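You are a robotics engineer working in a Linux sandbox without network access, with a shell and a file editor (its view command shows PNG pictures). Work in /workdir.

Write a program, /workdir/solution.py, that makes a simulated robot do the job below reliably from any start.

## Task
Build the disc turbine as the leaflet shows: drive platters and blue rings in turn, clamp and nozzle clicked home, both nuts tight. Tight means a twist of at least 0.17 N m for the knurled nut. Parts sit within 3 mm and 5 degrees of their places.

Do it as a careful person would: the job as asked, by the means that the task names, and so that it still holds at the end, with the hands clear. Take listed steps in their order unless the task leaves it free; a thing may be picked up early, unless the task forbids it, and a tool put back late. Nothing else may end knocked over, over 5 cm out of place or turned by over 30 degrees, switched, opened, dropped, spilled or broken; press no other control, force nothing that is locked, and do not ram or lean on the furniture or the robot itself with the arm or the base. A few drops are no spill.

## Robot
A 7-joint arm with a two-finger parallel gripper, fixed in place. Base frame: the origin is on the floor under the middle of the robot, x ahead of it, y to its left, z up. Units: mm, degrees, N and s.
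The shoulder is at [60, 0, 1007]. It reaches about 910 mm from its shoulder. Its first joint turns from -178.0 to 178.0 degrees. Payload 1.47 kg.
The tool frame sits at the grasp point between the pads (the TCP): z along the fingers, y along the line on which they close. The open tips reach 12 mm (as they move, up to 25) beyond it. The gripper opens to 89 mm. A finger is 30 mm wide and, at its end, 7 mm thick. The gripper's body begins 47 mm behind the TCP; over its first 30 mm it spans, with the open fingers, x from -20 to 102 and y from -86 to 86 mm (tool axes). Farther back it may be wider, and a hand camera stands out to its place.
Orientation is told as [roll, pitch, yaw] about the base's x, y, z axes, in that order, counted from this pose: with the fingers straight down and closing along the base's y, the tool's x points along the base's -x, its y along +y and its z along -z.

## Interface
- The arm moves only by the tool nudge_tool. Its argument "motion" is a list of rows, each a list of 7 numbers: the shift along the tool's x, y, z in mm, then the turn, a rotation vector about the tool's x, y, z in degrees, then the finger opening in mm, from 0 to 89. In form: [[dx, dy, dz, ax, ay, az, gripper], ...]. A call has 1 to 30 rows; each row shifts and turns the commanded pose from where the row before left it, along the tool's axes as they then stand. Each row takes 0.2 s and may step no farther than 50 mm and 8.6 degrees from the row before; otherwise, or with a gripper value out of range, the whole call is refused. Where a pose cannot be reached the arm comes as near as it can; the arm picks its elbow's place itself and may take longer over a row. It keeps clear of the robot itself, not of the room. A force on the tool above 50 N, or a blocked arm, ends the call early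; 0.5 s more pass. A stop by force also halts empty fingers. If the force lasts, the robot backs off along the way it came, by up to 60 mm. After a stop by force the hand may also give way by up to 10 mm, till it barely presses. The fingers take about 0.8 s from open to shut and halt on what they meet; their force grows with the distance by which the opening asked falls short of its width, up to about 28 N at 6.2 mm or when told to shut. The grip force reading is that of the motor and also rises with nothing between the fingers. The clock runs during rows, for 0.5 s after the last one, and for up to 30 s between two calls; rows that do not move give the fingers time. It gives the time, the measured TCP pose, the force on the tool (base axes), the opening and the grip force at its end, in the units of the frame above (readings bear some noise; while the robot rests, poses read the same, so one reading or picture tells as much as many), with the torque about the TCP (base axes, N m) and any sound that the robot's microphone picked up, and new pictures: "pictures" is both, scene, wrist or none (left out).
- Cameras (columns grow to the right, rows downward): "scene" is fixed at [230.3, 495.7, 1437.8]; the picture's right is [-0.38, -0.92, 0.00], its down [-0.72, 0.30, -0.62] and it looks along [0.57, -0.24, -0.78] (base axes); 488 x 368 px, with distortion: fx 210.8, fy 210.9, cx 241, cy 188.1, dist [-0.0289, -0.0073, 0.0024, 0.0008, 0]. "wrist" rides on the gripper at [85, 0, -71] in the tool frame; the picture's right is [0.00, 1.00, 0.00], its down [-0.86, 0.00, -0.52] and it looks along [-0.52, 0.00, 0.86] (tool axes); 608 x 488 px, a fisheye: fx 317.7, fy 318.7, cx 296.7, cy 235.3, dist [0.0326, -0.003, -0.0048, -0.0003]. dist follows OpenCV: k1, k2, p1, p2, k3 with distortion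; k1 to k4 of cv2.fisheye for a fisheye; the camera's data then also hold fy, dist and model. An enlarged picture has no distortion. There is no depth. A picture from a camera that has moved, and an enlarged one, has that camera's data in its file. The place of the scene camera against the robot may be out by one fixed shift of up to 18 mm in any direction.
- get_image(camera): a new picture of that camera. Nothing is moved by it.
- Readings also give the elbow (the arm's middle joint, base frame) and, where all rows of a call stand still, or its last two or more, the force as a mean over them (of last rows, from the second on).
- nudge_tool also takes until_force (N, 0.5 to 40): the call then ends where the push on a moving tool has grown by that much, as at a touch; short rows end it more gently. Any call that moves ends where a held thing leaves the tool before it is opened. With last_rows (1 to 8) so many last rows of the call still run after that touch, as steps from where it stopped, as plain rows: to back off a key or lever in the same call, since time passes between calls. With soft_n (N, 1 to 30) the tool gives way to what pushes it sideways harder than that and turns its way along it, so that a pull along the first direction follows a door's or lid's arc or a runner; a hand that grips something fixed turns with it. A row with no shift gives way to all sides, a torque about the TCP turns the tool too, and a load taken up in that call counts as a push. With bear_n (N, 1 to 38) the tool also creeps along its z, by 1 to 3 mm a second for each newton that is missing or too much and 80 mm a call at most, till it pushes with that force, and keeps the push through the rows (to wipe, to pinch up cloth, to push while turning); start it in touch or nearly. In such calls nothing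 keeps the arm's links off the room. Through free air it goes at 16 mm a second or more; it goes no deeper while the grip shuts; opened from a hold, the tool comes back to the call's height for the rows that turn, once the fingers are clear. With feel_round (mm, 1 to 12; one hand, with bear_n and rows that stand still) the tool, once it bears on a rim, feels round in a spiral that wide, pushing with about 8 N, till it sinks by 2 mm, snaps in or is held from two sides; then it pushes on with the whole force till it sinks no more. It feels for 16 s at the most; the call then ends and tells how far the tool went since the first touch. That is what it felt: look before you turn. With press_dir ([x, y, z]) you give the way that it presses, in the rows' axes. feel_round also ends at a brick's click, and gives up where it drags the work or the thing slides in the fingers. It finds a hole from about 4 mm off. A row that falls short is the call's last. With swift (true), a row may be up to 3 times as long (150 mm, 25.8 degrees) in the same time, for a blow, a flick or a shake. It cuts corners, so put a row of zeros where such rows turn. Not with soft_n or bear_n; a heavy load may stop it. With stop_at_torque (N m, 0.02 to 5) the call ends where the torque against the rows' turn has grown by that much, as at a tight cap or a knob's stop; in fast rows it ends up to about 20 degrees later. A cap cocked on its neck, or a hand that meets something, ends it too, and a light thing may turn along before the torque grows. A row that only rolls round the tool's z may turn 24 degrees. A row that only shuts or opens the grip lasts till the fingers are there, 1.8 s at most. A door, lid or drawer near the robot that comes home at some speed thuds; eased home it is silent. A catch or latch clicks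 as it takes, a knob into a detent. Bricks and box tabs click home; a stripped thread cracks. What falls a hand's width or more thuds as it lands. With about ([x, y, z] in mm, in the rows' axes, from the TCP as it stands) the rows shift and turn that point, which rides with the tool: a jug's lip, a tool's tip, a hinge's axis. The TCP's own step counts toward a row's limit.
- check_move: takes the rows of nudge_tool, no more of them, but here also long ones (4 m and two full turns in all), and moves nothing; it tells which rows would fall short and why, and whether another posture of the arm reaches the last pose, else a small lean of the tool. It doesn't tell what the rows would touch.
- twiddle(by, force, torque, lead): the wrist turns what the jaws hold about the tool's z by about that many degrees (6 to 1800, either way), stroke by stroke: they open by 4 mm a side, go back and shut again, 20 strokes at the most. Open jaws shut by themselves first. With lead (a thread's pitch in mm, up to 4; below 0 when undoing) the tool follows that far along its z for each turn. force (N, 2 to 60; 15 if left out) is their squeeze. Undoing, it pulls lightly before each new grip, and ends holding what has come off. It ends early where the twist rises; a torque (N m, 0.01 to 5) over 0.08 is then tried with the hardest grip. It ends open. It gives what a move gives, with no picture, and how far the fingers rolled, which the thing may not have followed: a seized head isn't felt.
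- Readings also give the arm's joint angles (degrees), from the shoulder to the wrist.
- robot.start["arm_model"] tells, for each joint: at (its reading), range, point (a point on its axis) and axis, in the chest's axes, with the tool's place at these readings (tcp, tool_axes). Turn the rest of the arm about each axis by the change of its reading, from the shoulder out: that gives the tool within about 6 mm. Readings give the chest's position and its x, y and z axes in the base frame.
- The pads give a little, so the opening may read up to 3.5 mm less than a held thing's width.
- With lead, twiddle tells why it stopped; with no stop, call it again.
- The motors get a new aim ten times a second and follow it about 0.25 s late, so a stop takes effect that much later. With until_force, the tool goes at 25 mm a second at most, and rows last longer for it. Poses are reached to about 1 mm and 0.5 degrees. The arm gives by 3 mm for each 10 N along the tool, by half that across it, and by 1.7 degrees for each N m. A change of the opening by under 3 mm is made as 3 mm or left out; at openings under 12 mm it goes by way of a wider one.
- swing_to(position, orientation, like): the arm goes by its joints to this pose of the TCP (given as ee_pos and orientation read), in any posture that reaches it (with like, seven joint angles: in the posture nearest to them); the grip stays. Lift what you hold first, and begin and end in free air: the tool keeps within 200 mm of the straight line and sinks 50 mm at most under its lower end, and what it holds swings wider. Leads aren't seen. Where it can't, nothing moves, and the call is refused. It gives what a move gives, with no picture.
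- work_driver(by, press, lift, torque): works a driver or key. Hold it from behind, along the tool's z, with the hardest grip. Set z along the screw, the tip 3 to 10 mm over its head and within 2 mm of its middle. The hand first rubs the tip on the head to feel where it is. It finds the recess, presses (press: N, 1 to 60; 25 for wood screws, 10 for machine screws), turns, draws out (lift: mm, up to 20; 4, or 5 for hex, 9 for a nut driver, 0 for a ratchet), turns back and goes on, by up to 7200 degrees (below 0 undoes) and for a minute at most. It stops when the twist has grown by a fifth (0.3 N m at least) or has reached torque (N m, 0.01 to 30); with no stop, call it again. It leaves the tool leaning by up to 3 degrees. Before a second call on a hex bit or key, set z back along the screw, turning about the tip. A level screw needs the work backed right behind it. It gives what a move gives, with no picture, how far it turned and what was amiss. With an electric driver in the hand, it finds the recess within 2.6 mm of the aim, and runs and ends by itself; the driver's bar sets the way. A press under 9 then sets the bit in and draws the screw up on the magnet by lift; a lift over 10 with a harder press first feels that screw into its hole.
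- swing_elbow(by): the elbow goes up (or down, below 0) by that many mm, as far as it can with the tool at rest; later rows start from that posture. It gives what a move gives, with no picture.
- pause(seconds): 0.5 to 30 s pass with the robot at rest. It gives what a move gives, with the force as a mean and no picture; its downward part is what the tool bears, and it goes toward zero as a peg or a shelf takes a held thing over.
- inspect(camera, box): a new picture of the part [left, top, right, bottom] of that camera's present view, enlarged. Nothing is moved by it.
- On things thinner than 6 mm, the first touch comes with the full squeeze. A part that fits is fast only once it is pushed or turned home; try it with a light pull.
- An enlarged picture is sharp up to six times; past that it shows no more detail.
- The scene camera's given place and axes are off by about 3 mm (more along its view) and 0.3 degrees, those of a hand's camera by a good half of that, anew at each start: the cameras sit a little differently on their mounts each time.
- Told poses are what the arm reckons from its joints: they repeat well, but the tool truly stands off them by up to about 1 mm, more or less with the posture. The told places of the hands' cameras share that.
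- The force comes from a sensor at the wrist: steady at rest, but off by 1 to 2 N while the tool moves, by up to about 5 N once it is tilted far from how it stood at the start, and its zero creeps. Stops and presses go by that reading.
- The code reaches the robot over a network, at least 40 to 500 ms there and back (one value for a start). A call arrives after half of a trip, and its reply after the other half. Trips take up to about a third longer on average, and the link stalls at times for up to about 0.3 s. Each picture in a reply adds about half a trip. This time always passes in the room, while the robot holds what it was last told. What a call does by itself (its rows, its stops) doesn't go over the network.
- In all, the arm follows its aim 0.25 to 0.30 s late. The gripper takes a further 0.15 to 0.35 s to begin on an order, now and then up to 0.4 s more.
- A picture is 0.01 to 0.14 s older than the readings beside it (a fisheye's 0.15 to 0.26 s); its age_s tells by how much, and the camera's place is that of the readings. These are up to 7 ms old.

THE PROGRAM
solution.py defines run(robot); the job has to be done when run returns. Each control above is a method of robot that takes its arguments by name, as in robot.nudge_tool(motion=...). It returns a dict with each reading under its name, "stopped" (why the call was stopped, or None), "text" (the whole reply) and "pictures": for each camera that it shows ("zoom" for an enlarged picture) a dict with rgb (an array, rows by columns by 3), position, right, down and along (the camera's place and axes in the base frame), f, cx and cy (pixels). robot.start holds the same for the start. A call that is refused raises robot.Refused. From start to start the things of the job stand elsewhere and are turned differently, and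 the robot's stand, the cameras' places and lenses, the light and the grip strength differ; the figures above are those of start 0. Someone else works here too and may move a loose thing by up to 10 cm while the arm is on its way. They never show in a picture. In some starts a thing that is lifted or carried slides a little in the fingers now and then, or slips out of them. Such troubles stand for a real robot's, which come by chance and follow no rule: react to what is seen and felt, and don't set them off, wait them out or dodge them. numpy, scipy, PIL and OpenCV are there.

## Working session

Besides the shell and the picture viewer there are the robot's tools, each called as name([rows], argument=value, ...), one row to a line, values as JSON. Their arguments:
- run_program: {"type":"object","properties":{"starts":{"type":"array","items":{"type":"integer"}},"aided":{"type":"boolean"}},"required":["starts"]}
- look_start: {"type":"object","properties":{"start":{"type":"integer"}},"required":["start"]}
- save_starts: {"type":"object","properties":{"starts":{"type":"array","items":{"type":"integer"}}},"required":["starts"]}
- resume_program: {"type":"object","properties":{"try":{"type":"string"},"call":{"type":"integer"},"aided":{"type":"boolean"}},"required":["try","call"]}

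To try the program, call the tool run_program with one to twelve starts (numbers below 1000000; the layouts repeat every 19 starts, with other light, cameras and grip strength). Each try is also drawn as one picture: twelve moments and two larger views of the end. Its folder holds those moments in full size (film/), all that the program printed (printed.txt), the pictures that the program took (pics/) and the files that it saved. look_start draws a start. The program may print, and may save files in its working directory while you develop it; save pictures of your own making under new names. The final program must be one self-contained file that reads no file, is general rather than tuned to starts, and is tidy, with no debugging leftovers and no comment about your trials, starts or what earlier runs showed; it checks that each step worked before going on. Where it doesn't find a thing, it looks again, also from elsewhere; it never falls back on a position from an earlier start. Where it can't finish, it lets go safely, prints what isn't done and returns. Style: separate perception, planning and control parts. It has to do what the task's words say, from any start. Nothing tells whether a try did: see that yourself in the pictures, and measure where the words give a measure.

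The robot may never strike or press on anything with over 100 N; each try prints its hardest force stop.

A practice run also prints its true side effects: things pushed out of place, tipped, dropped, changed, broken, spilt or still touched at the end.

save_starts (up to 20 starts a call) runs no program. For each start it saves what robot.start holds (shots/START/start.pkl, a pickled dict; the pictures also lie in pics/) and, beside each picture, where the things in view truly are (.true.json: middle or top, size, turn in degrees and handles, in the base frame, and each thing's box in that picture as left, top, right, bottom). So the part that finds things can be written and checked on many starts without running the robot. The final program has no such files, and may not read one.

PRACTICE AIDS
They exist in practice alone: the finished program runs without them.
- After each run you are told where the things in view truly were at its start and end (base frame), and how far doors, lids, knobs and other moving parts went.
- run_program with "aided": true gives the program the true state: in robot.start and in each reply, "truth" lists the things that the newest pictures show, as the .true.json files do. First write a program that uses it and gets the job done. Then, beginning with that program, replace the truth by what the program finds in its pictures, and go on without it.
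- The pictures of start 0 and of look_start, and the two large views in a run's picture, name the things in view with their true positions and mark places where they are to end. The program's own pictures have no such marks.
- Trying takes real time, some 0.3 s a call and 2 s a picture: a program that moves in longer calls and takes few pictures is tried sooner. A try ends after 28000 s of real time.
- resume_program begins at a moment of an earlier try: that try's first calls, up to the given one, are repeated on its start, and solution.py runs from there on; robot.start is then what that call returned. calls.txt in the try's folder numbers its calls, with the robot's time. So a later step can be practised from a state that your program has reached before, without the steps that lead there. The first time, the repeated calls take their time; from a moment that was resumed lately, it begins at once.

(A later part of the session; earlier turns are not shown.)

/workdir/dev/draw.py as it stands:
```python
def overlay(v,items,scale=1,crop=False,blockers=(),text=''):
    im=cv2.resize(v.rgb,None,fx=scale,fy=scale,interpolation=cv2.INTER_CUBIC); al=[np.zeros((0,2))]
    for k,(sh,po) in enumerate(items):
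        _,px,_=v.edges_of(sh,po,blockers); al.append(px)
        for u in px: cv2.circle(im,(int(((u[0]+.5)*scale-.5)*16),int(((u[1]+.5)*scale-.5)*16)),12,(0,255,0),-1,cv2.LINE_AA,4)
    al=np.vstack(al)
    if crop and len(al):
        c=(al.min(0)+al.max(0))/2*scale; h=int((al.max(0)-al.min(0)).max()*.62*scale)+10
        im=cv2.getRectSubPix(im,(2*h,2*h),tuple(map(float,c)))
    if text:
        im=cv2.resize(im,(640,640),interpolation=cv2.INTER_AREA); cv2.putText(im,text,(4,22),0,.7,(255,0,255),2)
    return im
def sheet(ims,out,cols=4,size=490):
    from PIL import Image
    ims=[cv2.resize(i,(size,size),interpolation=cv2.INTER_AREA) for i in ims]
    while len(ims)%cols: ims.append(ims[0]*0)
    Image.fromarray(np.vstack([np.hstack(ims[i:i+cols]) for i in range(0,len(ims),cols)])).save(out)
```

```bash
cd /workdir; ls; wc -l src/*; ls runs | tail -20; cat dev/mk.sh; cat dev/sum.sh
```

```text
dev
pics
runs
shots
solution.py
src
start0
tab.py
  122 src/a_head.py
  165 src/b_solids.py
  119 src/c_parts.py
  159 src/d_view.py
  138 src/e_fit.py
  187 src/e_map.py
   96 src/f_eyes.py
  333 src/g_plan.py
  123 src/h_arm.py
  121 src/i_scout.py
  282 src/j_task.py
 1845 total
010_start21
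010_start22
010_start23
010_start24
011_start26
011_start28
011_start29
011_start30
012_start28
013_start39
014_start40
014_start41
014_start42
014_start51
015_start43
015_start44
015_start45
015_start46
015_start47
015_start48
#!/bin/bash
# mk.sh dev [extra files] | final
cd /workdir
if [ "$1" = final ]; then cat src/[a-y]_*.py > solution.py; else shift; cat src/[a-y]_*.py dev/draw.py "$@" dev/wrap.py > solution.py; fi
python3 -c "import solution" && wc -l solution.py; rm -rf __pycache__
#!/bin/bash
# one line per step
for r in "$@"; do echo "--- $r"; grep -h '^==\|   lower\|   error\|   stray\|^[a-zGT][a-z]* \?[0-9a-z]*:\|Traceback\|heard' $r/printed.txt | sed 's/^#.*heard: /!/; s/   lower \[ *[-0-9.]* *[-0-9.]* *\([-0-9.]*\) *\]/\1/; s/   error/E/; s/; the commanded pose.*//' | tr -s ' ' | tr '\n' ' ' | sed 's/==/\n/g' | cut -c1-${W:-200}; echo; done
```

```bash
cd /workdir; cat src/a_head.py src/b_solids.py src/c_parts.py
```

```text
"""Builds the disc turbine of the leaflet with one arm and its wrist camera.

Order: hub, five platters with four rings between them, clamp, casing, nozzle, cover, two nuts.
Lengths are in mm, angles in degrees, forces in N. Poses are 4 x 4 matrices in the base frame.
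"""
from contextlib import suppress
from dataclasses import dataclass
from functools import cached_property, lru_cache

import cv2
import numpy as np
from scipy.spatial import cKDTree
from scipy.spatial.transform import Rotation

# ======================================================================================
# Geometry
# ======================================================================================

UP = np.array([0.0, 0.0, 1.0])
LEVEL = np.array([1.0, 1.0, 0.0])
FINGERS_DOWN = np.diag([-1.0, 1.0, -1.0])


def make_pose(position=(0, 0, 0), axes=None):
    pose = np.eye(4)
    pose[:3, 3] = position
    if axes is not None:
        pose[:3, :3] = axes
    return pose


def turn(vector):
    """Rotation matrix of a rotation vector given in degrees."""
    return Rotation.from_rotvec(np.asarray(vector, float), degrees=True).as_matrix()


def turn_vector(axes):
    return Rotation.from_matrix(axes).as_rotvec(degrees=True)


def upright(x, y, z, yaw=0.0):
    return make_pose((x, y, z), turn((0, 0, yaw)))


def shifted(pose, shift):
    return make_pose(pose[:3, 3] + shift, pose[:3, :3])


def raised(pose, height):
    return shifted(pose, UP * height)


def inverse(pose):
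    return make_pose(-pose[:3, :3].T @ pose[:3, 3], pose[:3, :3].T)


def between(start, end, share):
    rotation = turn(share * turn_vector(end[:3, :3] @ start[:3, :3].T))
    return make_pose(start[:3, 3] + share * (end[:3, 3] - start[:3, 3]), rotation @ start[:3, :3])


def nearest_on(way, pose):
    """The pose on the straight lines through some poses that lies nearest to another one."""
    def foot(start, end):
        line = end[:3, 3] - start[:3, 3]
        return between(start, end, np.clip((pose[:3, 3] - start[:3, 3]) @ line / (line @ line + 1e-9), 0, 1))

    return min(map(foot, way, way[1:]), key=lambda other: np.linalg.norm(other[:3, 3] - pose[:3, 3]))


def carry(pose, points):
    """Points of a frame, told in the frame in which that frame has the given pose."""
    return np.asarray(points, float) @ pose[:3, :3].T + pose[:3, 3]


def yaw_of(pose):
    return float(np.degrees(np.arctan2(pose[1, 0], pose[0, 0])))


def angle_between(a, b):
    return float(np.degrees(np.arccos(np.clip(unit(a) @ unit(b), -1, 1))))


def angle_about(axis, a, b):
    """The turn about an axis that brings a to b, both being square to it."""
    return float(np.degrees(np.arctan2(np.cross(a, b) @ axis, a @ b)))


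def tilt_of(part):
    return angle_between(part[:3, 2], UP)


def lean_of(tool):
    return angle_between(tool[:3, 2], -UP)


def wrap(angle, period=360.0):
    return (angle + period / 2) % period - period / 2


def heading(angle):
    return np.array([np.cos(np.radians(angle)), np.sin(np.radians(angle)), 0.0])


def unit(vectors):
    return vectors / (np.linalg.norm(vectors, axis=-1, keepdims=True) + 1e-12)


def flat_distance(a, b):
    return float(np.linalg.norm(a[:2, 3] - b[:2, 3]))


def around(span, step):
    return step * np.arange(-int(span / step), int(span / step) + 1)


def grid_of(*axes):
    """All combinations of the values given for shift x, y, z and turn x, y, z."""
    axes = (*axes, *[0.0] * (6 - len(axes)))
    return np.stack(np.meshgrid(*axes, indexing="ij"), -1).reshape(-1, 6).astype(float)


# ======================================================================================
# Shapes of the parts
# ======================================================================================

SKIN = 0.2  # solids are shrunk by this much so that they do not hide their own edges


def slab_span(start, step, low, high):
    step = np.where(np.abs(step) < 1e-9, 1e-9, step)
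    a, b = (low - start) / step, (high - start) / step
    return np.minimum(a, b), np.maximum(a, b)


def line_samples(a, b, spacing):
    a, b = np.asarray(a, float), np.asarray(b, float)
    count = max(1, int(np.linalg.norm(b - a) / spacing))
    along = (np.arange(count)[:, None] + 0.5) / count
    return a + along * (b - a), np.tile(unit(b - a), (count, 1))


class Tube:
    """An upright cylinder, with a bore and a chamfered top edge if given; rise is the chamfer's height."""

    def __init__(self, radius, low, high, bore=0.0, at=(0.0, 0.0), chamfer=0.0, rise=None):
        self.radius, self.low, self.high, self.bore, self.at = radius, low, high, bore, np.array(at, float)
        self.shoulder, self.top_radius = high - (rise or chamfer), radius - chamfer

    def edges(self, spacing):
        """Yields the points of each edge, their tangents, and whether it is a chamfer's edge."""
        rims = [(self.radius, self.low, False), (self.radius, self.shoulder, self.shoulder < self.high)]
        if self.shoulder < self.high:
            rims.append((self.top_radius, self.high, True))
        if self.bore:
            rims += [(self.bore, self.low, False), (self.bore, self.high, False)]
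        for radius, z, bevel in rims:
            angle = np.linspace(0, 2 * np.pi, 4 * max(4, round(1.57 * round(radius) / spacing)), False)
            radial = np.c_[np.cos(angle), np.sin(angle), 0 * angle]
            yield radial * radius + (*self.at, z), np.cross(UP, radial), bevel

    def outline(self, eye, spacing):
        """Yields the lines along which the wall turns away from the eye."""
        to_eye = eye[:2] - self.at
        distance = np.linalg.norm(to_eye)
        profile = [(self.radius, self.low), (self.radius, self.shoulder), (self.top_radius, self.high)]
        for side in (-1, 1) if distance > self.radius * 1.1 else ():
            angle = np.arctan2(to_eye[1], to_eye[0]) + side * np.arccos(self.radius / distance)
            corners = [radius * heading(np.degrees(angle)) + (*self.at, z) for radius, z in profile]
            yield from (line_samples(a, b, spacing) for a, b in zip(corners, corners[1:]) if b[2] - a[2] > 3.5)

    def contains(self, points):
        radius = np.linalg.norm(points[:, :2] - self.at, axis=1)
        return ((radius < self.radius) & (radius >= self.bore)
                & (points[:, 2] > self.low) & (points[:, 2] < self.high))

    def blocks(self, points, rays):
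        """Which of the unit rays from the points run through this solid."""
        start, step = points[:, :2] - self.at, rays[:, :2]
        square = (step * step).sum(1) + 1e-12
        middle = -(start * step).sum(1) / square
        miss = ((start + middle[:, None] * step) ** 2).sum(1)

        def half_chord(radius):
            return np.sqrt(np.maximum(radius ** 2 - miss, 0) / square)

        hole = half_chord(self.bore + SKIN) if self.bore else 0.0
        hit = np.zeros(len(points), bool)
        for radius, high in {(self.radius, self.shoulder), (self.top_radius, self.high)}:
            enter, leave = slab_span(points[:, 2], rays[:, 2], self.low, high - SKIN)
            chord = half_chord(radius - SKIN)
            enter = np.maximum(np.maximum(enter, middle - chord), 0)
            leave = np.minimum(leave, middle + chord)
            hit |= (leave > enter) & ((enter < middle - hole) | (leave > middle + hole))
        return hit


class Prism:
    """An upright prism over a convex polygon whose corners run counter-clockwise."""

    def __init__(self, corners, low, high, chamfer=0.0):
        self.corners, self.low, self.high, self.chamfer = np.array(corners, float), low, high, chamfer
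        sides = unit(np.roll(self.corners, -1, 0) - self.corners)
        self.normals = np.c_[sides[:, 1], -sides[:, 0]]
        self.offsets = (self.normals * self.corners).sum(1)

    def edges(self, spacing):
        shoulder = self.high - self.chamfer
        rims = [(self.corners, self.low, False), (self.corners, shoulder, self.chamfer > 0)]
        if self.chamfer:
            mitre = self.normals + np.roll(self.normals, 1, 0)
            mitre /= (mitre * self.normals).sum(1, keepdims=True)
            rims.append((self.corners - self.chamfer * mitre, self.high, True))
        for corners, z, bevel in rims:
            for a, b in zip(corners, np.roll(corners, -1, 0)):
                yield *line_samples((*a, z), (*b, z), spacing), bevel
        for corner in self.corners:
            yield *line_samples((*corner, self.low), (*corner, shoulder), spacing), False

    def outline(self, eye, spacing):
        return ()

    def contains(self, points):
        return ((points[:, :2] @ self.normals.T < self.offsets).all(1)
                & (points[:, 2] > self.low) & (points[:, 2] < self.high))

    def blocks(self, points, rays):
        enter, leave = slab_span(points[:, 2], rays[:, 2], self.low, self.high - self.chamfer / 2 - SKIN)
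        side_in, side_out = slab_span(points[:, :2] @ self.normals.T, rays[:, :2] @ self.normals.T,
                                      -1e6, self.offsets - SKIN)
        return np.minimum(leave, side_out.min(1)) > np.maximum(np.maximum(enter, side_in.max(1)), 0)


def block(x0, x1, y0, y1, low, high, chamfer=0.0):
    return Prism([(x0, y0), (x1, y0), (x1, y1), (x0, y1)], low, high, chamfer)


def hexagon(across_flats, low, high, chamfer):
    return Prism([heading(60 * k)[:2] * across_flats / np.sqrt(3) for k in range(6)], low, high, chamfer)


class Shape:
    """Solids in a part's own frame, whose origin is the middle of its underside."""

    def __init__(self, solids, clear=(), spacing=1.0):
        self.opaque, self.solids, self.spacing = list(solids), [*solids, *clear], spacing
        points, tangents = [], []
        for solid in self.solids:
            for rim, tangent, bevel in solid.edges(spacing):
                real = bevel | self.has_edge(rim, tangent)
                points.append(rim[real])
                tangents.append(tangent[real])
        self.points, self.tangents = np.vstack(points), np.vstack(tangents)
        self.height = float(self.points[:, 2].max())
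        self.radius = float(np.linalg.norm(self.points[:, :2], axis=1).max())

    def contains(self, points):
        return np.any([solid.contains(points) for solid in self.solids], 0)

    @cached_property
    def skin(self):
        """Points all over the shape, for keeping the hand clear of it."""
        low, high = self.points.min(0), self.points.max(0)
        grid = grid_of(*(np.arange(b - 0.5, a, -3.0) for a, b in zip(low, high)))[:, :3]
        return np.vstack([self.points[::3], grid[self.contains(grid)]])

    def has_edge(self, points, tangents):
        """False where an edge of one solid lies inside another one or flush with it."""
        side = unit(np.cross(tangents, (1e-3, 2e-3, 1.0)))
        other = np.cross(tangents, side)
        angles = np.radians(np.arange(7.5, 360, 15))
        filled = np.mean([self.contains(points + 0.3 * (np.cos(a) * side + np.sin(a) * other)) for a in angles], 0)
        return (np.abs(filled - 0.5) > 0.1) & (filled < 0.95)

    def hides(self, points, eye):
        rays = unit(eye - points)
        return np.any([solid.blocks(points, rays) for solid in self.opaque], 0)

    def visible_edges(self, eye):
        lines = [(self.points, self.tangents)]
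        for solid in self.solids:
            lines += solid.outline(eye, self.spacing)
        points, tangents = (np.vstack(column) for column in zip(*lines))
        seen = ~self.hides(points, eye)
        return points[seen], tangents[seen]


BENCH_HEIGHT = 740.0  # nominal; measured by touch before any part is picked up
PLATE_TOP, COLLAR_TOP, SPINDLE_TOP, STUD_TOP = 15.3, 18.8, 52.5, 78.3
STUD_X, INLET_Y = 52.0, -51.0
FLANGE_TOP, HUB_SHOULDER, HUB_TOP = 4.0, 31.5, 37.5
CASING_TOP, INLET_TOP, SPIGOT_LENGTH, COVER_THICKNESS = 44.7, 45.1, 8.5, 6.0
THREAD_PITCH = 1.0
WIDEST_OPENING = 89.0


def ears(radius, web, height):
    return [solid for side in (-1, 1) for solid in (
        Tube(radius, 0, height, 3.6, at=(side * STUD_X, 0)),
        block(42 * side - 4, 42 * side + 4, -web, web, 0, height))]


@dataclass(frozen=True, eq=False)
class Kind:
    """What is known of one sort of part."""
    name: str
    count: int
    shape: Shape
    colour: str               # of the round face by which it is spotted
    face: tuple               # middle of that face
    face_radii: tuple
    width: float = 0.0        # between the fingers
    waist: float = 0.0        # height over its underside at which it is gripped
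    tips: float = 0.0         # height down to which the finger tips may reach
    period: float = 0.0       # turn after which it looks the same; 0 if it is round
    grip_yaws: tuple = ()     # turns of the hand against the part; any if there are none
    ground: str = "bench"     # colour round its face
    rest: float = 0.0         # height over the bench at which it waits
    likeness: float = 0.45    # score from which an enlarged picture is taken to show it
    steady: float = 45.0      # tilt from which it still drops back onto its underside

    @property
    def reversible(self):
        return len(self.shape.solids) == 1


BASE = Kind("base", 1, Shape(
    [block(-79.9, 79.9, -54.95, 54.95, 3.8, 13.7), Tube(10.6, PLATE_TOP, COLLAR_TOP),
     Tube(2.97, COLLAR_TOP, SPINDLE_TOP, chamfer=1.0),
     *(Tube(2.97, PLATE_TOP, STUD_TOP, at=(x, 0), chamfer=1.0) for x in (-STUD_X, STUD_X))], spacing=1.5),
    "brass", (0, 0, COLLAR_TOP), (0, 10.6), period=180, ground="grey", likeness=0.3)
HUB = Kind("hub", 1, Shape(
    [Tube(16.95, 0, FLANGE_TOP, 3.3), Tube(12.1, FLANGE_TOP, HUB_SHOULDER, 3.3, chamfer=1.8),
     Tube(7.0, HUB_SHOULDER, HUB_TOP, 3.3, chamfer=1.2)]),
    "steel", (0, 0, 6), (0, 16), width=24.2, waist=29.0, tips=10.0, steady=26)
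PLATTER = Kind("platter", 5, Shape([Tube(32.47, 0, 1.55, 12.52)]),
               "grey", (0, 0, 1.5), (12.5, 32.5), width=65.0, waist=0.8, tips=-4.3, ground="wood", rest=21.0)
RING = Kind("ring", 4, Shape([Tube(16.97, 0, 4.0, 13.0)]),
            "blue", (0, 0, 3.5), (13, 17), width=34.0, waist=2.0, tips=-1.2, ground="wood", rest=18.0)
CLAMP = Kind("clamp", 1, Shape([Tube(16.46, 0, 3.4, 13.0), Tube(16.46, 3.4, 9.0, 7.35)]),
             "red", (0, 0, 7), (7.3, 16.5), width=33.0, waist=5.0, tips=1.4)
CASING = Kind("casing", 1, Shape(
    [block(-8.9, 8.9, -58.9, -39.3, 0, 38.8), Tube(8.0, 38.8, INLET_TOP, 5.9, at=(0, INLET_Y))],
    clear=[Tube(39.95, 0, CASING_TOP, 35.0), *ears(9.0, 6.0, CASING_TOP)], spacing=2.0),
    "brass", (0, INLET_Y + 1, 30), (0, 10), width=80.0, waist=33.0, tips=22.0,
    period=360, grip_yaws=(45, 135, 225, 315), likeness=0.27)
NOZZLE = Kind("nozzle", 1, Shape(
    [Tube(4.5, 0, SPIGOT_LENGTH), hexagon(14.0, SPIGOT_LENGTH, 17.5, 0.9), Tube(3.3, 17.5, 19.6),
     *(Tube(4.2, z, z + 4, 2.15, chamfer=0.85, rise=3.65) for z in (19.5, 23.5, 27.5))], spacing=0.7),
    "brass", (0, 0, 17), (0, 7.5), width=14.0, waist=16.0, tips=9.8,
    period=60, grip_yaws=tuple(range(0, 360, 60)), likeness=0.36, steady=6)
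COVER = Kind("cover", 1, Shape(
    [Tube(39.95, 0, COVER_THICKNESS, 9.9), Tube(15.0, COVER_THICKNESS, 22.0, 9.9),
     *ears(9.95, 7.0, COVER_THICKNESS)], spacing=1.5),
    "dark", (0, 0, 6), (0, 40), width=30.0, waist=17.0, tips=8.5, period=180, likeness=0.4)
NUT = Kind("nut", 2, Shape([Tube(6.2, 0, 10.0, 3.35), Tube(11.68, 10.0, 21.0, 3.35)], spacing=0.8),
           "brass", (0, 0, 18), (0, 11.7), width=23.4, waist=15.5, tips=10.0, steady=11)
KINDS = (BASE, CASING, COVER, PLATTER, RING, CLAMP, HUB, NUT, NOZZLE)


@dataclass(eq=False)
class Thing:
    kind: Kind
    pose: np.ndarray
    score: float = 0.0

    @property
    def face(self):
        return carry(self.pose, self.kind.face)

    @property
    def waist(self):
        return carry(self.pose, (0, 0, self.kind.waist))

    @property
    def points(self):
        return carry(self.pose, self.kind.shape.points)

    @property
    def seen(self):
        return self.score >= self.kind.likeness

    def overlaps(self, other):
        inside = other.kind.shape.contains(carry(inverse(other.pose) @ self.pose, self.kind.shape.skin))
        return inside.mean() > 0.2 or self.is_same(other)

    def is_same(self, other):
        return self.kind is other.kind and np.linalg.norm(self.waist - other.waist) < 3


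def tip_reach(opening):
    """How far the finger tips stand out beyond the TCP: the fingers swing on 55 mm links."""
    return float(np.sqrt(55.0 ** 2 - (35.5 - (WIDEST_OPENING - opening) / 2) ** 2) - 29.7)


@lru_cache(maxsize=None)
def hand_shape(opening):
    """Fingers, links and body of the gripper in the tool frame."""
    tip, solids = tip_reach(opening), [block(-40, 40, -62, 62, -130, -50)]
    for side in (-1, 1):
        for half, inner, outer, back, front in ((16, 0, 10, 48, -0.7), (18, 0, 24, 62, 48), (22, -8, 46, 90, 60)):
            span = sorted(side * (opening / 2 - 0.5 + y) for y in (inner, outer))
            solids.append(block(-half, half, *span, tip - back, tip - front))
    return Shape(solids, spacing=5.0)
```

```bash
cd /workdir; cat src/d_view.py src/e_fit.py
```

```text
# ======================================================================================
# Perception
# ======================================================================================

DIRECTIONS = 12


def told_camera(picture):
    axes = np.column_stack([picture["right"], picture["down"], picture["along"]])
    return make_pose(picture["position"], Rotation.from_matrix(axes).as_matrix())


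class View:
    """One wrist picture, the pose of its camera and the shapes known to stand in its way."""

    def __init__(self, rgb, focal, centre, fisheye, camera, blockers):
        self.rgb, self.focal, self.centre, self.fisheye = rgb, focal, centre, fisheye
        self.camera, self.blockers = camera, list(blockers)
        tone = cv2.GaussianBlur(rgb.astype(np.float32), (0, 0), 0.8)
        self.slope_x = cv2.Sobel(tone, cv2.CV_32F, 1, 0, scale=0.125)
        self.slope_y = cv2.Sobel(tone, cv2.CV_32F, 0, 1, scale=0.125)
        self.grain = float(np.median(np.linalg.norm(self.slope_x[::2, ::2], axis=2))) + 0.3

    @classmethod
    def of(cls, picture, mount_error, blockers):
        return cls(np.asarray(picture["rgb"], np.uint8),
                   np.array([picture["f"], picture.get("fy", picture["f"])], float),
                   np.array([picture["cx"], picture["cy"]], float),
                   np.array(picture["dist"], float) if picture.get("model") == "fisheye" else None,
                   told_camera(picture) @ mount_error, blockers)

    def reduced(self, point, pixels_per_mm):
        """The same view with at most the given resolution at a point."""
        factor = pixels_per_mm / self.pixels_per_mm(point)
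        if factor > 0.85:
            return self
        rgb = cv2.resize(self.rgb, None, fx=factor, fy=factor, interpolation=cv2.INTER_AREA)
        return View(rgb, self.focal * factor, (self.centre + 0.5) * factor - 0.5, self.fisheye,
                    self.camera, self.blockers)

    def corrected(self, mount_error):
        return View(self.rgb, self.focal, self.centre, self.fisheye, self.camera @ mount_error, self.blockers)

    @property
    def eye(self):
        return self.camera[:3, 3]

    def bend(self, angle):
        """Distance from the picture's centre, in focal lengths, of a ray at this angle (radians)."""
        if self.fisheye is None:
            return np.tan(np.minimum(angle, 1.5))
        return angle * np.polyval([*self.fisheye[::-1], 1.0], np.minimum(angle, 1.3) ** 2)

    def project(self, points):
        local = carry(inverse(self.camera), points)
        off_axis = np.hypot(local[..., 0], local[..., 1]) + 1e-9
        spread = self.bend(np.arctan2(off_axis, local[..., 2])) / off_axis
        return self.centre + self.focal * local[..., :2] * spread[..., None]

    def rays(self, pixels):
        flat = (pixels - self.centre) / self.focal
        angles = np.linspace(0, 1.4, 300)
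        angle = np.interp(np.linalg.norm(flat, axis=1), self.bend(angles), angles)
        return np.c_[unit(flat) * np.sin(angle)[:, None], np.cos(angle)] @ self.camera[:3, :3].T

    def shows(self, pixels, margin=4):
        rows, columns = self.rgb.shape[:2]
        inside = ((pixels >= margin) & (pixels <= (columns - 1 - margin, rows - 1 - margin))).all(-1)
        if self.fisheye is not None:
            inside &= np.linalg.norm((pixels - self.centre) / self.focal, axis=-1) < 1.05
        return inside

    def unblocked(self, points, blockers=()):
        seen = np.ones(len(points), bool)
        for shape, pose in (*self.blockers, *blockers):
            back = inverse(pose)
            seen &= ~shape.hides(carry(back, points), carry(back, self.eye))
        return seen

    @cached_property
    def open_area(self):
        """1 for each pixel that looks past the hand, else 0."""
        rows, columns = self.rgb.shape[:2]
        grid = np.stack(np.meshgrid(np.arange(2, columns, 4), np.arange(2, rows, 4)), -1)
        pixels = grid.reshape(-1, 2)
        free = self.shows(pixels, 1) & self.unblocked(self.eye + 400 * self.rays(pixels))
        free = cv2.erode(free.reshape(grid.shape[:2]).astype(np.float32), np.ones((3, 3)))
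        return cv2.resize(free, (columns, rows))

    def pixels_per_mm(self, point):
        step = self.project(point + np.vstack([np.zeros(3), self.camera[:3, 0]]))
        return float(np.linalg.norm(step[1] - step[0]))

    def edges_of(self, shape, pose, blockers=()):
        """The edge points of a shape that this picture shows, their pixels and the edges' normals."""
        points, tangents = shape.visible_edges(carry(inverse(pose), self.eye))
        points, tangents = carry(pose, points), tangents @ pose[:3, :3].T
        pixels = self.project(points)
        run = self.project(points + 0.1 * tangents) - pixels
        keep = self.shows(pixels) & self.unblocked(points, blockers)
        keep &= np.linalg.norm(run, axis=1) > 0.025 * self.pixels_per_mm(pose[:3, 3])
        return points[keep], pixels[keep], unit(np.c_[-run[:, 1], run[:, 0]])[keep]

    def contrast(self, pixels, normals):
        """Colour change across and along edges, at a grid of pixels with one row for each normal."""
        grid = pixels.astype(np.float32)
        slope_x = cv2.remap(self.slope_x, grid, None, cv2.INTER_LINEAR)
        slope_y = cv2.remap(self.slope_y, grid, None, cv2.INTER_LINEAR)
        nx, ny = (normals[:, k, None, None].astype(np.float32) for k in (0, 1))
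        across, along = slope_x * nx + slope_y * ny, slope_y * nx - slope_x * ny
        return (np.sqrt(np.einsum("ijk,ijk->ij", across, across)),
                np.sqrt(np.einsum("ijk,ijk->ij", along, along)))

    def edge_strength(self, pixels, normals):
        """From 0 to 1: how plainly an edge with the given normal runs through each pixel."""
        across, along = self.contrast(pixels, normals)
        return across ** 2 / (across ** 2 + (3.0 * along) ** 2 + (2.5 * self.grain) ** 2)

    def edge_maps(self, known):
        """The strength of the edges that the known shapes do not explain, in one map for each direction."""
        sightings = [self.edges_of(shape, pose, known) for shape, pose in known]
        maps = []
        for nx, ny, _ in map(heading, np.arange(DIRECTIONS) * 180 / DIRECTIONS):
            across = np.linalg.norm(self.slope_x * nx + self.slope_y * ny, axis=2)
            along = np.linalg.norm(self.slope_y * nx - self.slope_x * ny, axis=2)
            strength = across ** 2 / (across ** 2 + (2.5 * along) ** 2 + (2.5 * self.grain) ** 2)
            explained = np.zeros(strength.shape, np.uint8)
            for _, pixels, normals in sightings:
                columns, rows = np.rint(pixels[np.abs(normals @ (nx, ny)) > 0.85]).astype(int).T
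                explained[rows, columns] = 1
            maps.append(np.float32(strength * (1 - 0.75 * cv2.dilate(explained, np.ones((3, 3))))))
        return maps

    def response(self, edge_maps, shape, pose, pivot, pixels):
        """How well the edges of a shape would fit if its pivot lay on each of the pixels."""
        points, tangents = shape.visible_edges(carry(inverse(pose), self.eye))
        ends = self.project(carry(pose, np.stack([points, points + 0.1 * tangents])[:, ::1 + len(points) // 140]))
        run = ends[1] - ends[0]
        directions = np.rint(np.arctan2(run[:, 0], -run[:, 1]) / np.pi * DIRECTIONS).astype(int) % DIRECTIONS
        corner, size = pixels.min(0), np.ptp(pixels, axis=0) + 1
        middles = np.rint(ends[0] - self.project(pivot)) + corner + (size - 1) / 2
        total = sum(cv2.getRectSubPix(edge_maps[direction], size.tolist(), middle.tolist())
                    for direction, middle in zip(directions, middles))
        return total[pixels[:, 1] - corner[1], pixels[:, 0] - corner[0]] / len(middles)

    def nearest_edges(self, pixels, normals, reach):
        """Distance along each normal to the likeliest edge within reach, and a weight for it."""
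        steps = np.linspace(-reach, reach, 2 * int(np.ceil(reach / 0.5)) + 1)
        grid = pixels[:, None] + steps[None, :, None] * normals[:, None]
        across = cv2.blur(self.contrast(grid, normals)[0], (3, 1))
        strength = self.edge_strength(grid, normals)[:, 1:-1]
        before, here, after = across[:, :-2], across[:, 1:-1], across[:, 2:]
        merit = ((here >= before) & (here > after)) * strength * np.sqrt(here)
        best = np.arange(len(pixels)), (merit * np.exp(-1.5 * (steps[1:-1] / reach) ** 2)).argmax(1)
        bend = np.minimum(before[best] - 2 * here[best] + after[best], -1e-9)
        fraction = np.clip(0.5 * (before[best] - after[best]) / bend, -0.5, 0.5)
        return steps[1:-1][best[1]] + fraction * (steps[1] - steps[0]), strength[best] * (merit[best] > 0)


ON_BENCH, NEARBY, ANYHOW = (5, 5, 1.0, 0.02, 0.02, 10), (5, 5, 0.5, 1, 1, 10), (9, 9, 9, 20, 20, 20)


class Matcher:
    """Lays the edges of one shape onto the edges in some views."""

    def __init__(self, views, shape, blockers=(), pivot=None, axes=np.eye(3)):
        """Poses are changed by shifts along the axes and by turns about them at the part's pivot."""
        self.views, self.shape, self.blockers, self.axes = list(views), shape, list(blockers), axes
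        self.pivot = np.array((0, 0, shape.height / 2) if pivot is None else pivot, float)

    def reduced(self, pose, pixels_per_mm):
        views = [view.reduced(carry(pose, self.pivot), pixels_per_mm) for view in self.views]
        return Matcher(views, self.shape, self.blockers, self.pivot, self.axes)

    def changed(self, pose, change):
        pivot, rotation = carry(pose, self.pivot), turn(self.axes @ change[3:])
        return make_pose(pivot + self.axes @ change[:3] + rotation @ (pose[:3, 3] - pivot), rotation @ pose[:3, :3])

    def change_between(self, start, end):
        return np.r_[(carry(end, self.pivot) - carry(start, self.pivot)) @ self.axes,
                     turn_vector(end[:3, :3] @ start[:3, :3].T) @ self.axes]

    def score(self, pose):
        """From 0 to 1: the share of the shape's visible edges that the views bear out."""
        found = []
        for view in self.views:
            _, pixels, normals = view.edges_of(self.shape, pose, self.blockers)
            if len(pixels):
                play = max(0.8, 0.25 * view.pixels_per_mm(carry(pose, self.pivot)))
                offset, weight = view.nearest_edges(pixels, normals, 2.5 * play)
                found.extend(weight * np.exp(-0.5 * (offset / play) ** 2))
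        return float(np.sum(found) / max(len(found), 0.15 * len(self.shape.points) * len(self.views)))

    def scan(self, pose, changes, keep=1):
        """The best of many small changes of a pose, as pairs of merit and pose."""
        pivot = carry(pose, self.pivot)
        rotations, shifts = turn(changes[:, 3:] @ self.axes.T), changes[:, :3] @ self.axes.T
        total, count = np.zeros(len(changes)), 10
        for view in self.views:
            points, _, normals = view.edges_of(self.shape, pose, self.blockers)
            if len(points):
                every = 1 + len(points) // 250
                moved = np.einsum("cij,pj->pci", rotations, points[::every] - pivot) + pivot + shifts
                total += view.edge_strength(view.project(moved), normals[::every]).sum(0)
                count += len(moved)
        best = []
        for _ in range(keep):
            index = total.argmax()
            best.append((total[index] / count, self.changed(pose, changes[index])))
            total[np.linalg.norm((changes - changes[index]) * (1, 1, 1, 0.2, 0.2, 0.2), axis=1) < 2.1] = -1
        return best

    def equations(self, view, pose, reach):
        """Edge points, the directions in which they should move, by how many mm, and weights."""
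        points, pixels, normals = view.edges_of(self.shape, pose, self.blockers)
        if not len(points):
            return points, points, np.zeros(0), np.zeros(0)
        scale = view.pixels_per_mm(carry(pose, self.pivot))
        reach = max(1.5, reach * scale)
        offset, weight = view.nearest_edges(pixels, normals, reach)
        pull = np.stack([((view.project(points + 0.01 * axis) - pixels) * normals).sum(1) for axis in np.eye(3)], 1)
        noise = np.hypot(1.0 / scale, 0.25)
        return points, pull * 100 / scale, offset / scale, weight / (1 + (3 * offset / reach) ** 2) / noise ** 2

    def leverage(self, points, pull, pose):
        moment = np.cross(points - carry(pose, self.pivot), pull)
        return np.c_[pull @ self.axes, np.radians(moment @ self.axes)]

    def refine(self, pose, slack, reaches=(1.5, 1.0, 0.7, 0.5, 0.35), expected=None):
        """Least-squares fit; slack tells how far each of the six values may stray from the expected pose."""
        expected = pose if expected is None else expected
        stiffness = np.diag(1.0 / np.square(slack))
        for reach in reaches:
            left, right = stiffness.copy(), stiffness @ self.change_between(pose, expected)
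            for view in self.views:
                points, pull, offset, weight = self.equations(view, pose, reach)
                rows = self.leverage(points, pull, pose)
                left += rows.T @ (rows * weight[:, None])
                right += rows.T @ (offset * weight)
            pose = self.changed(pose, np.linalg.solve(left, right))
        return pose

    def best_of(self, poses, slack, **options):
        """Refines each pose and gives the best with its score."""
        fits = [self.refine(pose, slack, **options) for pose in poses]
        return max(((pose, self.score(pose)) for pose in fits), key=lambda fit: fit[1])

    def best_fit(self, guesses, changes, slack, keep=1, tries=3, resolution=1.3):
        """Scans round each guess, refines the most promising poses and gives the best with its score."""
        coarse = self.reduced(guesses[0], resolution)
        leads = [lead for guess in guesses for lead in coarse.scan(guess, changes, keep)]
        leads.sort(key=lambda lead: -lead[0])
        return self.best_of([pose for _, pose in leads[:tries]], slack)

    def free_fits(self, attitudes, regions, cell):
        """Likely poses and their scores, from each attitude with the pivot on each place of some small regions."""
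        def posed(place, axes):
            return make_pose(place - axes @ self.pivot, axes)

        coarse, finer = (self.reduced(make_pose(regions[0].mean(0)), fineness / cell) for fineness in (1, 2))
        maps, leads = [view.edge_maps(self.blockers) for view in coarse.views], []
        for places in regions:
            middle, pixels = places.mean(0), [np.rint(view.project(places)).astype(int) for view in coarse.views]
            for axes in attitudes:
                merit = np.prod([view.response(edges, self.shape, posed(middle, axes), middle, at)
                                 for view, edges, at in zip(coarse.views, maps, pixels)], 0)
                leads.append((merit.max(), posed(places[merit.argmax()], axes)))
        leads.sort(key=lambda lead: -lead[0])
        poses = [finer.refine(pose, ANYHOW, cell * np.array([2.5, 2, 1.5, 1, 1])) for _, pose in leads[:40]]
        poses = [self.refine(pose, ANYHOW) for pose in sorted(poses, key=finer.score)[-12:]]
        return [(pose, self.score(pose)) for pose in poses]


def calibrate_camera(views, sightings, bench):
    """The error of the camera's mount and the base's pose, from sightings of the base from several sides."""
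    told = [view.camera for view in views]
    matcher = Matcher([view.corrected(np.eye(4)) for view in views], BASE.shape)
    rows = np.vstack([np.c_[np.eye(3)[:, :2], -camera[:3, :3]] for camera in told])
    seen = np.concatenate([base.pose[:3, 3] - UP * bench for base in sightings])
    x, y, *shift = np.linalg.lstsq(rows, seen, rcond=None)[0]
    base_pose, error = upright(x, y, bench, yaw_of(sightings[0].pose)), np.r_[shift, 0, 0, 0]
    stiffness = np.diag(1.0 / np.square([20, 20, 0.001, 0.003, 0.003, 10, 2, 2, 2, 0.08, 0.08, 0.08]))
    for reach in (1.5, 1.0, 0.7, 0.5, 0.5):
        left, right = stiffness.copy(), stiffness @ np.r_[np.zeros(6), -error]
        for view, camera in zip(matcher.views, told):
            view.camera = camera @ make_pose(error[:3], turn(error[3:]))
            points, pull, offset, weight = matcher.equations(view, base_pose, reach)
            axes = view.camera[:3, :3]
            rows = np.c_[matcher.leverage(points, pull, base_pose),
                         -pull @ axes, -np.radians(np.cross(points - view.eye, pull) @ axes)]
            left += rows.T @ (rows * weight[:, None])
            right += rows.T @ (offset * weight)
        change = np.linalg.solve(left, right)
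        base_pose, error = matcher.changed(base_pose, change[:6]), error + change[6:]
    return make_pose(error[:3], turn(error[3:])), base_pose
```

```bash
cd /workdir; cat src/e_map.py src/f_eyes.py
```

```text
def body_colour(view):
    """The colour of the gripper's white body, which fills the foot of a whole wrist picture."""
    patch = view.rgb[-len(view.rgb) // 12:].reshape(-1, 3).astype(float)
    return np.median(patch[patch[:, 1] >= np.median(patch[:, 1])], 0)


def white_of(views):
    colours = np.array([body_colour(view) for view in views])
    return np.median(colours / colours[:, 1:2], 0)


def ramp(values, zero, one):
    return np.clip((values - zero) / (one - zero), 0, 1)


def colour_layer(view, colour, white):
    """From 0 to 1 for each pixel: how well it matches the named colour."""
    red, green, blue = cv2.split(np.log(view.rgb.astype(np.float32) / white.astype(np.float32) + 4))
    if colour == "red":
        return ramp(red - green, 0.3, 0.6) * ramp(green - blue, 0.5, 0.3)
    if colour == "blue":
        return ramp(blue - red, 0.1, 0.45)
    if colour == "brass":
        return ramp(green - blue - 0.5 * (red - green), 0.17, 0.38) * ramp(red - green, 0.5, 0.35)
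    if colour == "grey":
        return ramp(red - blue, 0.2, -0.02)
    shade = np.float32(np.log(body_colour(view)[1] + 4)) - green
    if colour == "shade":
        return shade
    if colour == "dark":
        return ramp(shade, 0.1, 0.7) * ramp(np.abs(red - blue), 0.45, 0.25)
    if colour == "steel":
        return np.maximum(ramp(red - blue, 0.14, 0.02), ramp(shade, 0.1, 0.5) * ramp(red - blue, 0.4, 0.25))
    warmth = cv2.blur(red - blue, (3, 3))
    if colour == "wood":
        return ramp(warmth, 0.04, 0.14) * ramp(shade, 1.1, 0.8)
    return ramp(warmth, 0.04, 0.09) * ramp(warmth, 0.3, 0.24) * ramp(shade, 0.8, 0.5)


def alike(kind, other):
    return kind.colour == other.colour or {kind.colour, other.colour} <= {"grey", "steel", "dark"}


class TopView:
    """Colour maps of level planes, put together from whole wrist pictures."""
    CELL, COARSE = 2.0, 4
    CORNER, SIZE = np.array([-240.0, -960.0]), (1280, 1920)  # covers the reach of the arm

    def __init__(self, views, white=None):
        self.views, self.white, self.layers = views, white_of(views) if white is None else white, {}
        size = np.array(self.SIZE) / (self.CELL * self.COARSE)
        nodes = np.stack(np.meshgrid(np.arange(size[0]), np.arange(size[1])), -1)
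        self.nodes = self.CORNER + self.CELL * (self.COARSE * (nodes + 0.5) - 0.5)

    def layer(self, colour, height):
        key = colour, round(height)
        if key not in self.layers:
            points = np.dstack([self.nodes, np.full(self.nodes.shape[:2], height)])
            total = weights = 0.0
            for view in self.views:
                steepness = np.maximum(unit(view.eye - points)[..., 2] - 0.45, 0) ** 2
                maps = cv2.resize(np.dstack([view.project(points), steepness]).astype(np.float32), None,
                                  fx=self.COARSE, fy=self.COARSE)
                pixels = np.ascontiguousarray(maps[..., :2])
                weight = maps[..., 2] * cv2.remap(view.open_area, pixels, None, cv2.INTER_LINEAR)
                image = cv2.blur(colour_layer(view, colour, self.white), (3, 3))
                total = total + weight * cv2.remap(image, pixels, None, cv2.INTER_LINEAR)
                weights = weights + weight
            self.layers[key] = total / (weights + 1e-5)
        return self.layers[key]

    def read(self, layer, points):
        cells = np.rint((np.asarray(points)[..., :2] - self.CORNER) / self.CELL).astype(int)
        cells = np.clip(cells, 0, np.array(layer.shape[::-1]) - 1)
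        return layer[cells[..., 1], cells[..., 0]]

    def annulus(self, inner, outer):
        """A filter that gives the mean between two radii."""
        radius = np.hypot(*np.meshgrid(around(outer, self.CELL), around(outer, self.CELL)))
        inside = ((radius >= inner) & (radius <= outer)).astype(np.float32)
        return inside / inside.sum()

    def mean(self, layer, inner, outer):
        return cv2.filter2D(layer, -1, self.annulus(inner, outer))

    def blank(self, layer, point, radius):
        cell = np.rint((point[:2] - self.CORNER) / self.CELL).astype(int)
        cv2.circle(layer, cell.tolist(), int(radius / self.CELL), 0, -1)

    def peaks(self, merit, height, apart, least, most):
        """Yields the highest points of a map with their values."""
        for _ in range(most):
            _, best, _, cell = cv2.minMaxLoc(merit)
            if best < least:
                return
            point = np.array([*(self.CORNER + self.CELL * np.array(cell)), height])
            yield point, best
            self.blank(merit, point, apart)

    def spots(self, kind, height, most):
        """Middles of the rings or discs that stand out from their ground most like the kind's face."""
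        inner, outer = kind.face_radii
        ground = self.layer(kind.ground, height)
        contrast = (2 * self.layer(kind.colour, height) - ground) / 3
        if kind.ground == "bench":  # wider patches, such as the floor beyond the bench's edge, do not count
            contrast = cv2.morphologyEx(contrast, cv2.MORPH_TOPHAT, np.uint8(self.annulus(0, outer + 14) > 0))
        merit = self.mean(contrast, inner, outer) - self.mean(contrast, outer + 4, outer + 13)
        merit *= ramp(self.mean(ground, outer + 4, outer + 13), 0.1, 0.4)
        return self.peaks(merit, height, outer + 8, 0.2, most)

    def changes(self, kind, height, earlier, known):
        """Places that have changed since an earlier top view and now have the kind's colour."""
        colour, outer = self.layer(kind.colour, height), kind.face_radii[1]
        changed = np.maximum(ramp(np.abs(self.layer("shade", height) - earlier.layer("shade", height)), 0.1, 0.3),
                             ramp(colour - earlier.layer(kind.colour, height), 0.1, 0.5))
        evidence = changed * (0.15 + colour)
        for thing in known:
            self.blank(evidence, thing.face, thing.kind.face_radii[1] * alike(thing.kind, kind))
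        return self.peaks(self.mean(evidence, 0, outer), height, outer + 15, 0.15, 4)

    def views_of(self, point, most=3):
        """The views that show a point best."""
        def quality(view):
            pixel = view.project(point)
            if not view.shows(pixel, 12):
                return 0.0
            return view.open_area[int(pixel[1]), int(pixel[0])] / np.linalg.norm(view.eye - point)

        ranked = sorted(self.views, key=quality, reverse=True)[:most]
        return [view for view in ranked if quality(view) > 0.7 * quality(ranked[0])]


class BenchMap:
    """Where the bench is bare, and where large foreign things such as leaflets stand behind the kit."""

    def __init__(self, top, height, known, shoulder):
        self.top, self.height = top, height
        self.bare = top.layer("bench", height)
        self.clearing = cv2.distanceTransform(np.uint8(cv2.blur(self.bare, (7, 7)) > 0.55), cv2.DIST_L2, 3) * top.CELL
        foreign = cv2.morphologyEx(np.uint8(cv2.blur(self.bare, (5, 5)) < 0.8), cv2.MORPH_CLOSE, np.ones((5, 5)))
        top.blank(foreign, shoulder, 530)
        for thing in known:
            top.blank(foreign, thing.pose[:3, 3], thing.kind.shape.radius + (50 if thing.kind is PLATTER else 8))
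        foreign = cv2.morphologyEx(foreign, cv2.MORPH_OPEN, np.uint8(top.annulus(0, 45) > 0))
        self.depth = cv2.distanceTransform(foreign, cv2.DIST_L2, 3) * top.CELL

    def clutter(self, points):
        return 1.0 - self.top.read(self.bare, points)

    def elbow_room(self, points):
        """How far the bare bench stretches round each point."""
        return self.top.read(self.clearing, points)

    def overhang(self, points):
        """How far each point reaches over a large foreign thing."""
        return self.top.read(self.depth, points)


def occupies(thing, point):
    """Whether a point lies over the face by which a thing was spotted."""
    return np.linalg.norm((thing.face - point)[:2]) < thing.kind.face_radii[1] + 6


def blockers_near(point, things):
    return [(thing.kind.shape, thing.pose) for thing in things if np.linalg.norm(thing.pose[:2, 3] - point[:2]) < 150]


def find_things(top, kind, bench, known=()):
    """Candidates for a kind of part that stand clear of the known things, the likeliest first."""
    yaws = np.arange(0, max(kind.period, 1), 20 if kind is NOZZLE else 12)
    shifts, turns = (around(3, 1.5), around(4, 2)) if len(yaws) > 3 else (around(6, 1), 0)
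    changes, found = grid_of(shifts, shifts, 0, 0, 0, turns), []
    for point, merit in top.spots(kind, bench + kind.rest + kind.face[2], kind.count + (15 if kind.period > 90 else 35)):
        views = top.views_of(point)
        if views and not any(occupies(thing, point) for thing in known):
            guesses = [make_pose(point, turn((0, 0, yaw))) @ make_pose(np.negative(kind.face)) for yaw in yaws]
            matcher = Matcher(views, kind.shape, blockers_near(point, known), kind.face)
            pose, score = matcher.best_fit(guesses, changes, ON_BENCH, tries=2)
            pose = upright(*pose[:2, 3], bench + kind.rest, yaw_of(pose))
            found.append(Thing(kind, pose, score * min(merit / 0.6, 1.0)))
    distinct = []
    for thing in sorted(found, key=lambda thing: -thing.score):
        if not any(occupies(other, thing.face) for other in distinct):
            distinct.append(thing)
    return distinct


def attitudes_of(kind, step=15):
    """The ways in which a part may lie."""
    found = []
    for tilt in range(0, 46 if kind.period > 90 else 91 if kind.reversible else 181, step):
        count = max(1, round(360 * np.sin(np.radians(tilt)) / step))
        for way in np.arange(count) * 360 / count:
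            for spin in range(0, kind.period or 1, 2 * step if kind is NOZZLE else step):
                found.append(turn(heading(way) * tilt) @ turn(UP * spin))
    return found


def settled(thing):
    """The same thing, told the right way up if it has none, and upright if it is nearly so."""
    middle = make_pose((0, 0, thing.kind.shape.height / 2))
    pose = thing.pose @ middle
    if thing.kind.reversible and tilt_of(pose) > 90:
        pose = pose @ make_pose(axes=turn((180, 0, 0)))
    if np.sin(np.radians(min(tilt_of(pose), 90))) * thing.kind.shape.radius < 0.8:
        pose = upright(*pose[:3, 3], yaw_of(pose))
    return Thing(thing.kind, pose @ inverse(middle), thing.score)


def find_stray(views, kind, point, span, heights, known):
    """A part that lies in any way within span of a point and is none of the known things."""
    matcher, cell = Matcher(views, kind.shape, blockers_near(point, known)), max(0.9, kind.shape.radius / 16)
    slab = grid_of(around(span, cell), around(span, cell), around(6.1 * cell, cell))[:, :3] + point * LEVEL
    regions = [slab + UP * height for height in np.arange(heights[0] + 5 * cell, heights[1], 13 * cell)]
    found = [Thing(kind, *fit) for fit in matcher.free_fits(attitudes_of(kind), regions, cell)]
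    found = [thing for thing in found if thing.points[:, 2].min() > heights[0] - 3 and not any(map(thing.overlaps, known))]
    return settled(max(found, key=lambda thing: thing.score, default=Thing(kind, make_pose(point))))


class Eyes:
    """Takes pictures with the wrist camera and measures things in them."""

    def __init__(self, robot, arm):
        self.robot, self.arm = robot, arm
        self.lens = View.of(robot.start["pictures"]["wrist"], np.eye(4), [])
        self.mount = inverse(arm.pose) @ self.lens.camera
        self.mount_error = np.eye(4)

    def view_of(self, picture):
        return View.of(picture, self.mount_error, [(hand_shape(round(self.arm.width)), self.arm.pose)])

    def whole(self):
        return self.view_of(self.robot.get_image(camera="wrist")["pictures"]["wrist"])

    def enlarged(self, points, margin=8.0):
        """An enlarged view of some points and a margin round them."""
        self.lens.camera = self.arm.pose @ self.mount
        pixels, size = self.lens.project(points), np.array(self.lens.rgb.shape[1::-1])
        half = np.ptp(pixels, axis=0).max() / 2 + margin * self.lens.pixels_per_mm(points.mean(0))
        half = np.clip(half, 40, 0.42 * size.min())
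        middle = np.clip((pixels.min(0) + pixels.max(0)) / 2, half, size - half)
        box = [int(value) for value in (*(middle - half), *(middle + half))]
        picture = self.robot.inspect(camera="wrist", box=box)["pictures"]["zoom"]
        return self.view_of(picture).reduced(points.mean(0), 6.0)

    def measure(self, thing, others, span, view=None, slack=None):
        """A resting thing as a new picture shows it, if it is within span of where it was."""
        view = view or self.enlarged(thing.points, span + 3)
        slack = slack or (ON_BENCH if tilt_of(thing.pose) < 0.5 else NEARBY)
        turns = around(2, 1) if thing.kind.period > 90 else around(30, 10) if thing.kind.period else [0]
        guesses = [thing.pose @ upright(0, 0, 0, yaw) for yaw in turns]
        matcher = Matcher([view], thing.kind.shape, blockers_near(thing.face, others))
        return Thing(thing.kind, *matcher.best_fit(guesses, grid_of(around(span, 1), around(span, 1)), slack, keep=2))

    def measure_pushed(self, thing):
        """A large thing that has been pushed along the bench, roughly, from a whole picture."""
        guesses = [thing.pose @ upright(0, 0, 0, yaw) for yaw in around(88, 4)]
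        shifts = grid_of(around(112, 4), around(112, 4))
        matcher = Matcher([self.whole()], thing.kind.shape)
        return Thing(thing.kind, *matcher.best_fit(guesses, shifts, ON_BENCH, tries=8, resolution=0.35))

    def measure_held(self, kind, hold, span):
        """The part between the fingers, if it has slid by no more than span from its pose in the tool frame."""
        tool = self.arm.pose
        expected = tool @ hold
        view = self.enlarged(carry(expected, kind.shape.points), span + 4)
        matcher = Matcher([view], kind.shape, pivot=(0, 0, max(kind.tips, 0) + 1), axes=tool[:3, :3])
        spins = around(span, 2) if kind.period > 90 else around(3 * span, 6) if kind.period else [0]
        guesses = [matcher.changed(expected @ upright(0, 0, 0, spin), np.array([0, 0, 0, 0, swivel, 0]))
                   for spin in spins for swivel in around(3 * span - 6, 3)]
        shifts = grid_of(around(span, 1), around(1, 1), around(span, 1))
        return Thing(kind, *matcher.best_fit(guesses, shifts, (2, 1, 0.5, 0.5, 2, 3), keep=2, tries=4))

    def measure_seated(self, kind, seat, depth, others):
        """A part that is on its pin or in its socket, at most depth short of its seat."""
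        view = self.enlarged(carry(seat, kind.shape.points), 8 + depth / 4)
        yaws = around(30, 10) if kind is NOZZLE else (0, 180) if kind is CASING else (0,)
        guesses = [seat @ upright(0, 0, height, yaw) for yaw in yaws for height in np.arange(0, depth + 4, 7)]
        shifts = grid_of(around(1, 1), around(1, 1), around(3, 1))
        matcher = Matcher([view], kind.shape, blockers_near(seat[:3, 3], others))
        return Thing(kind, *matcher.best_fit(guesses, shifts, (1, 1, 3, 2, 2, 3)))
```

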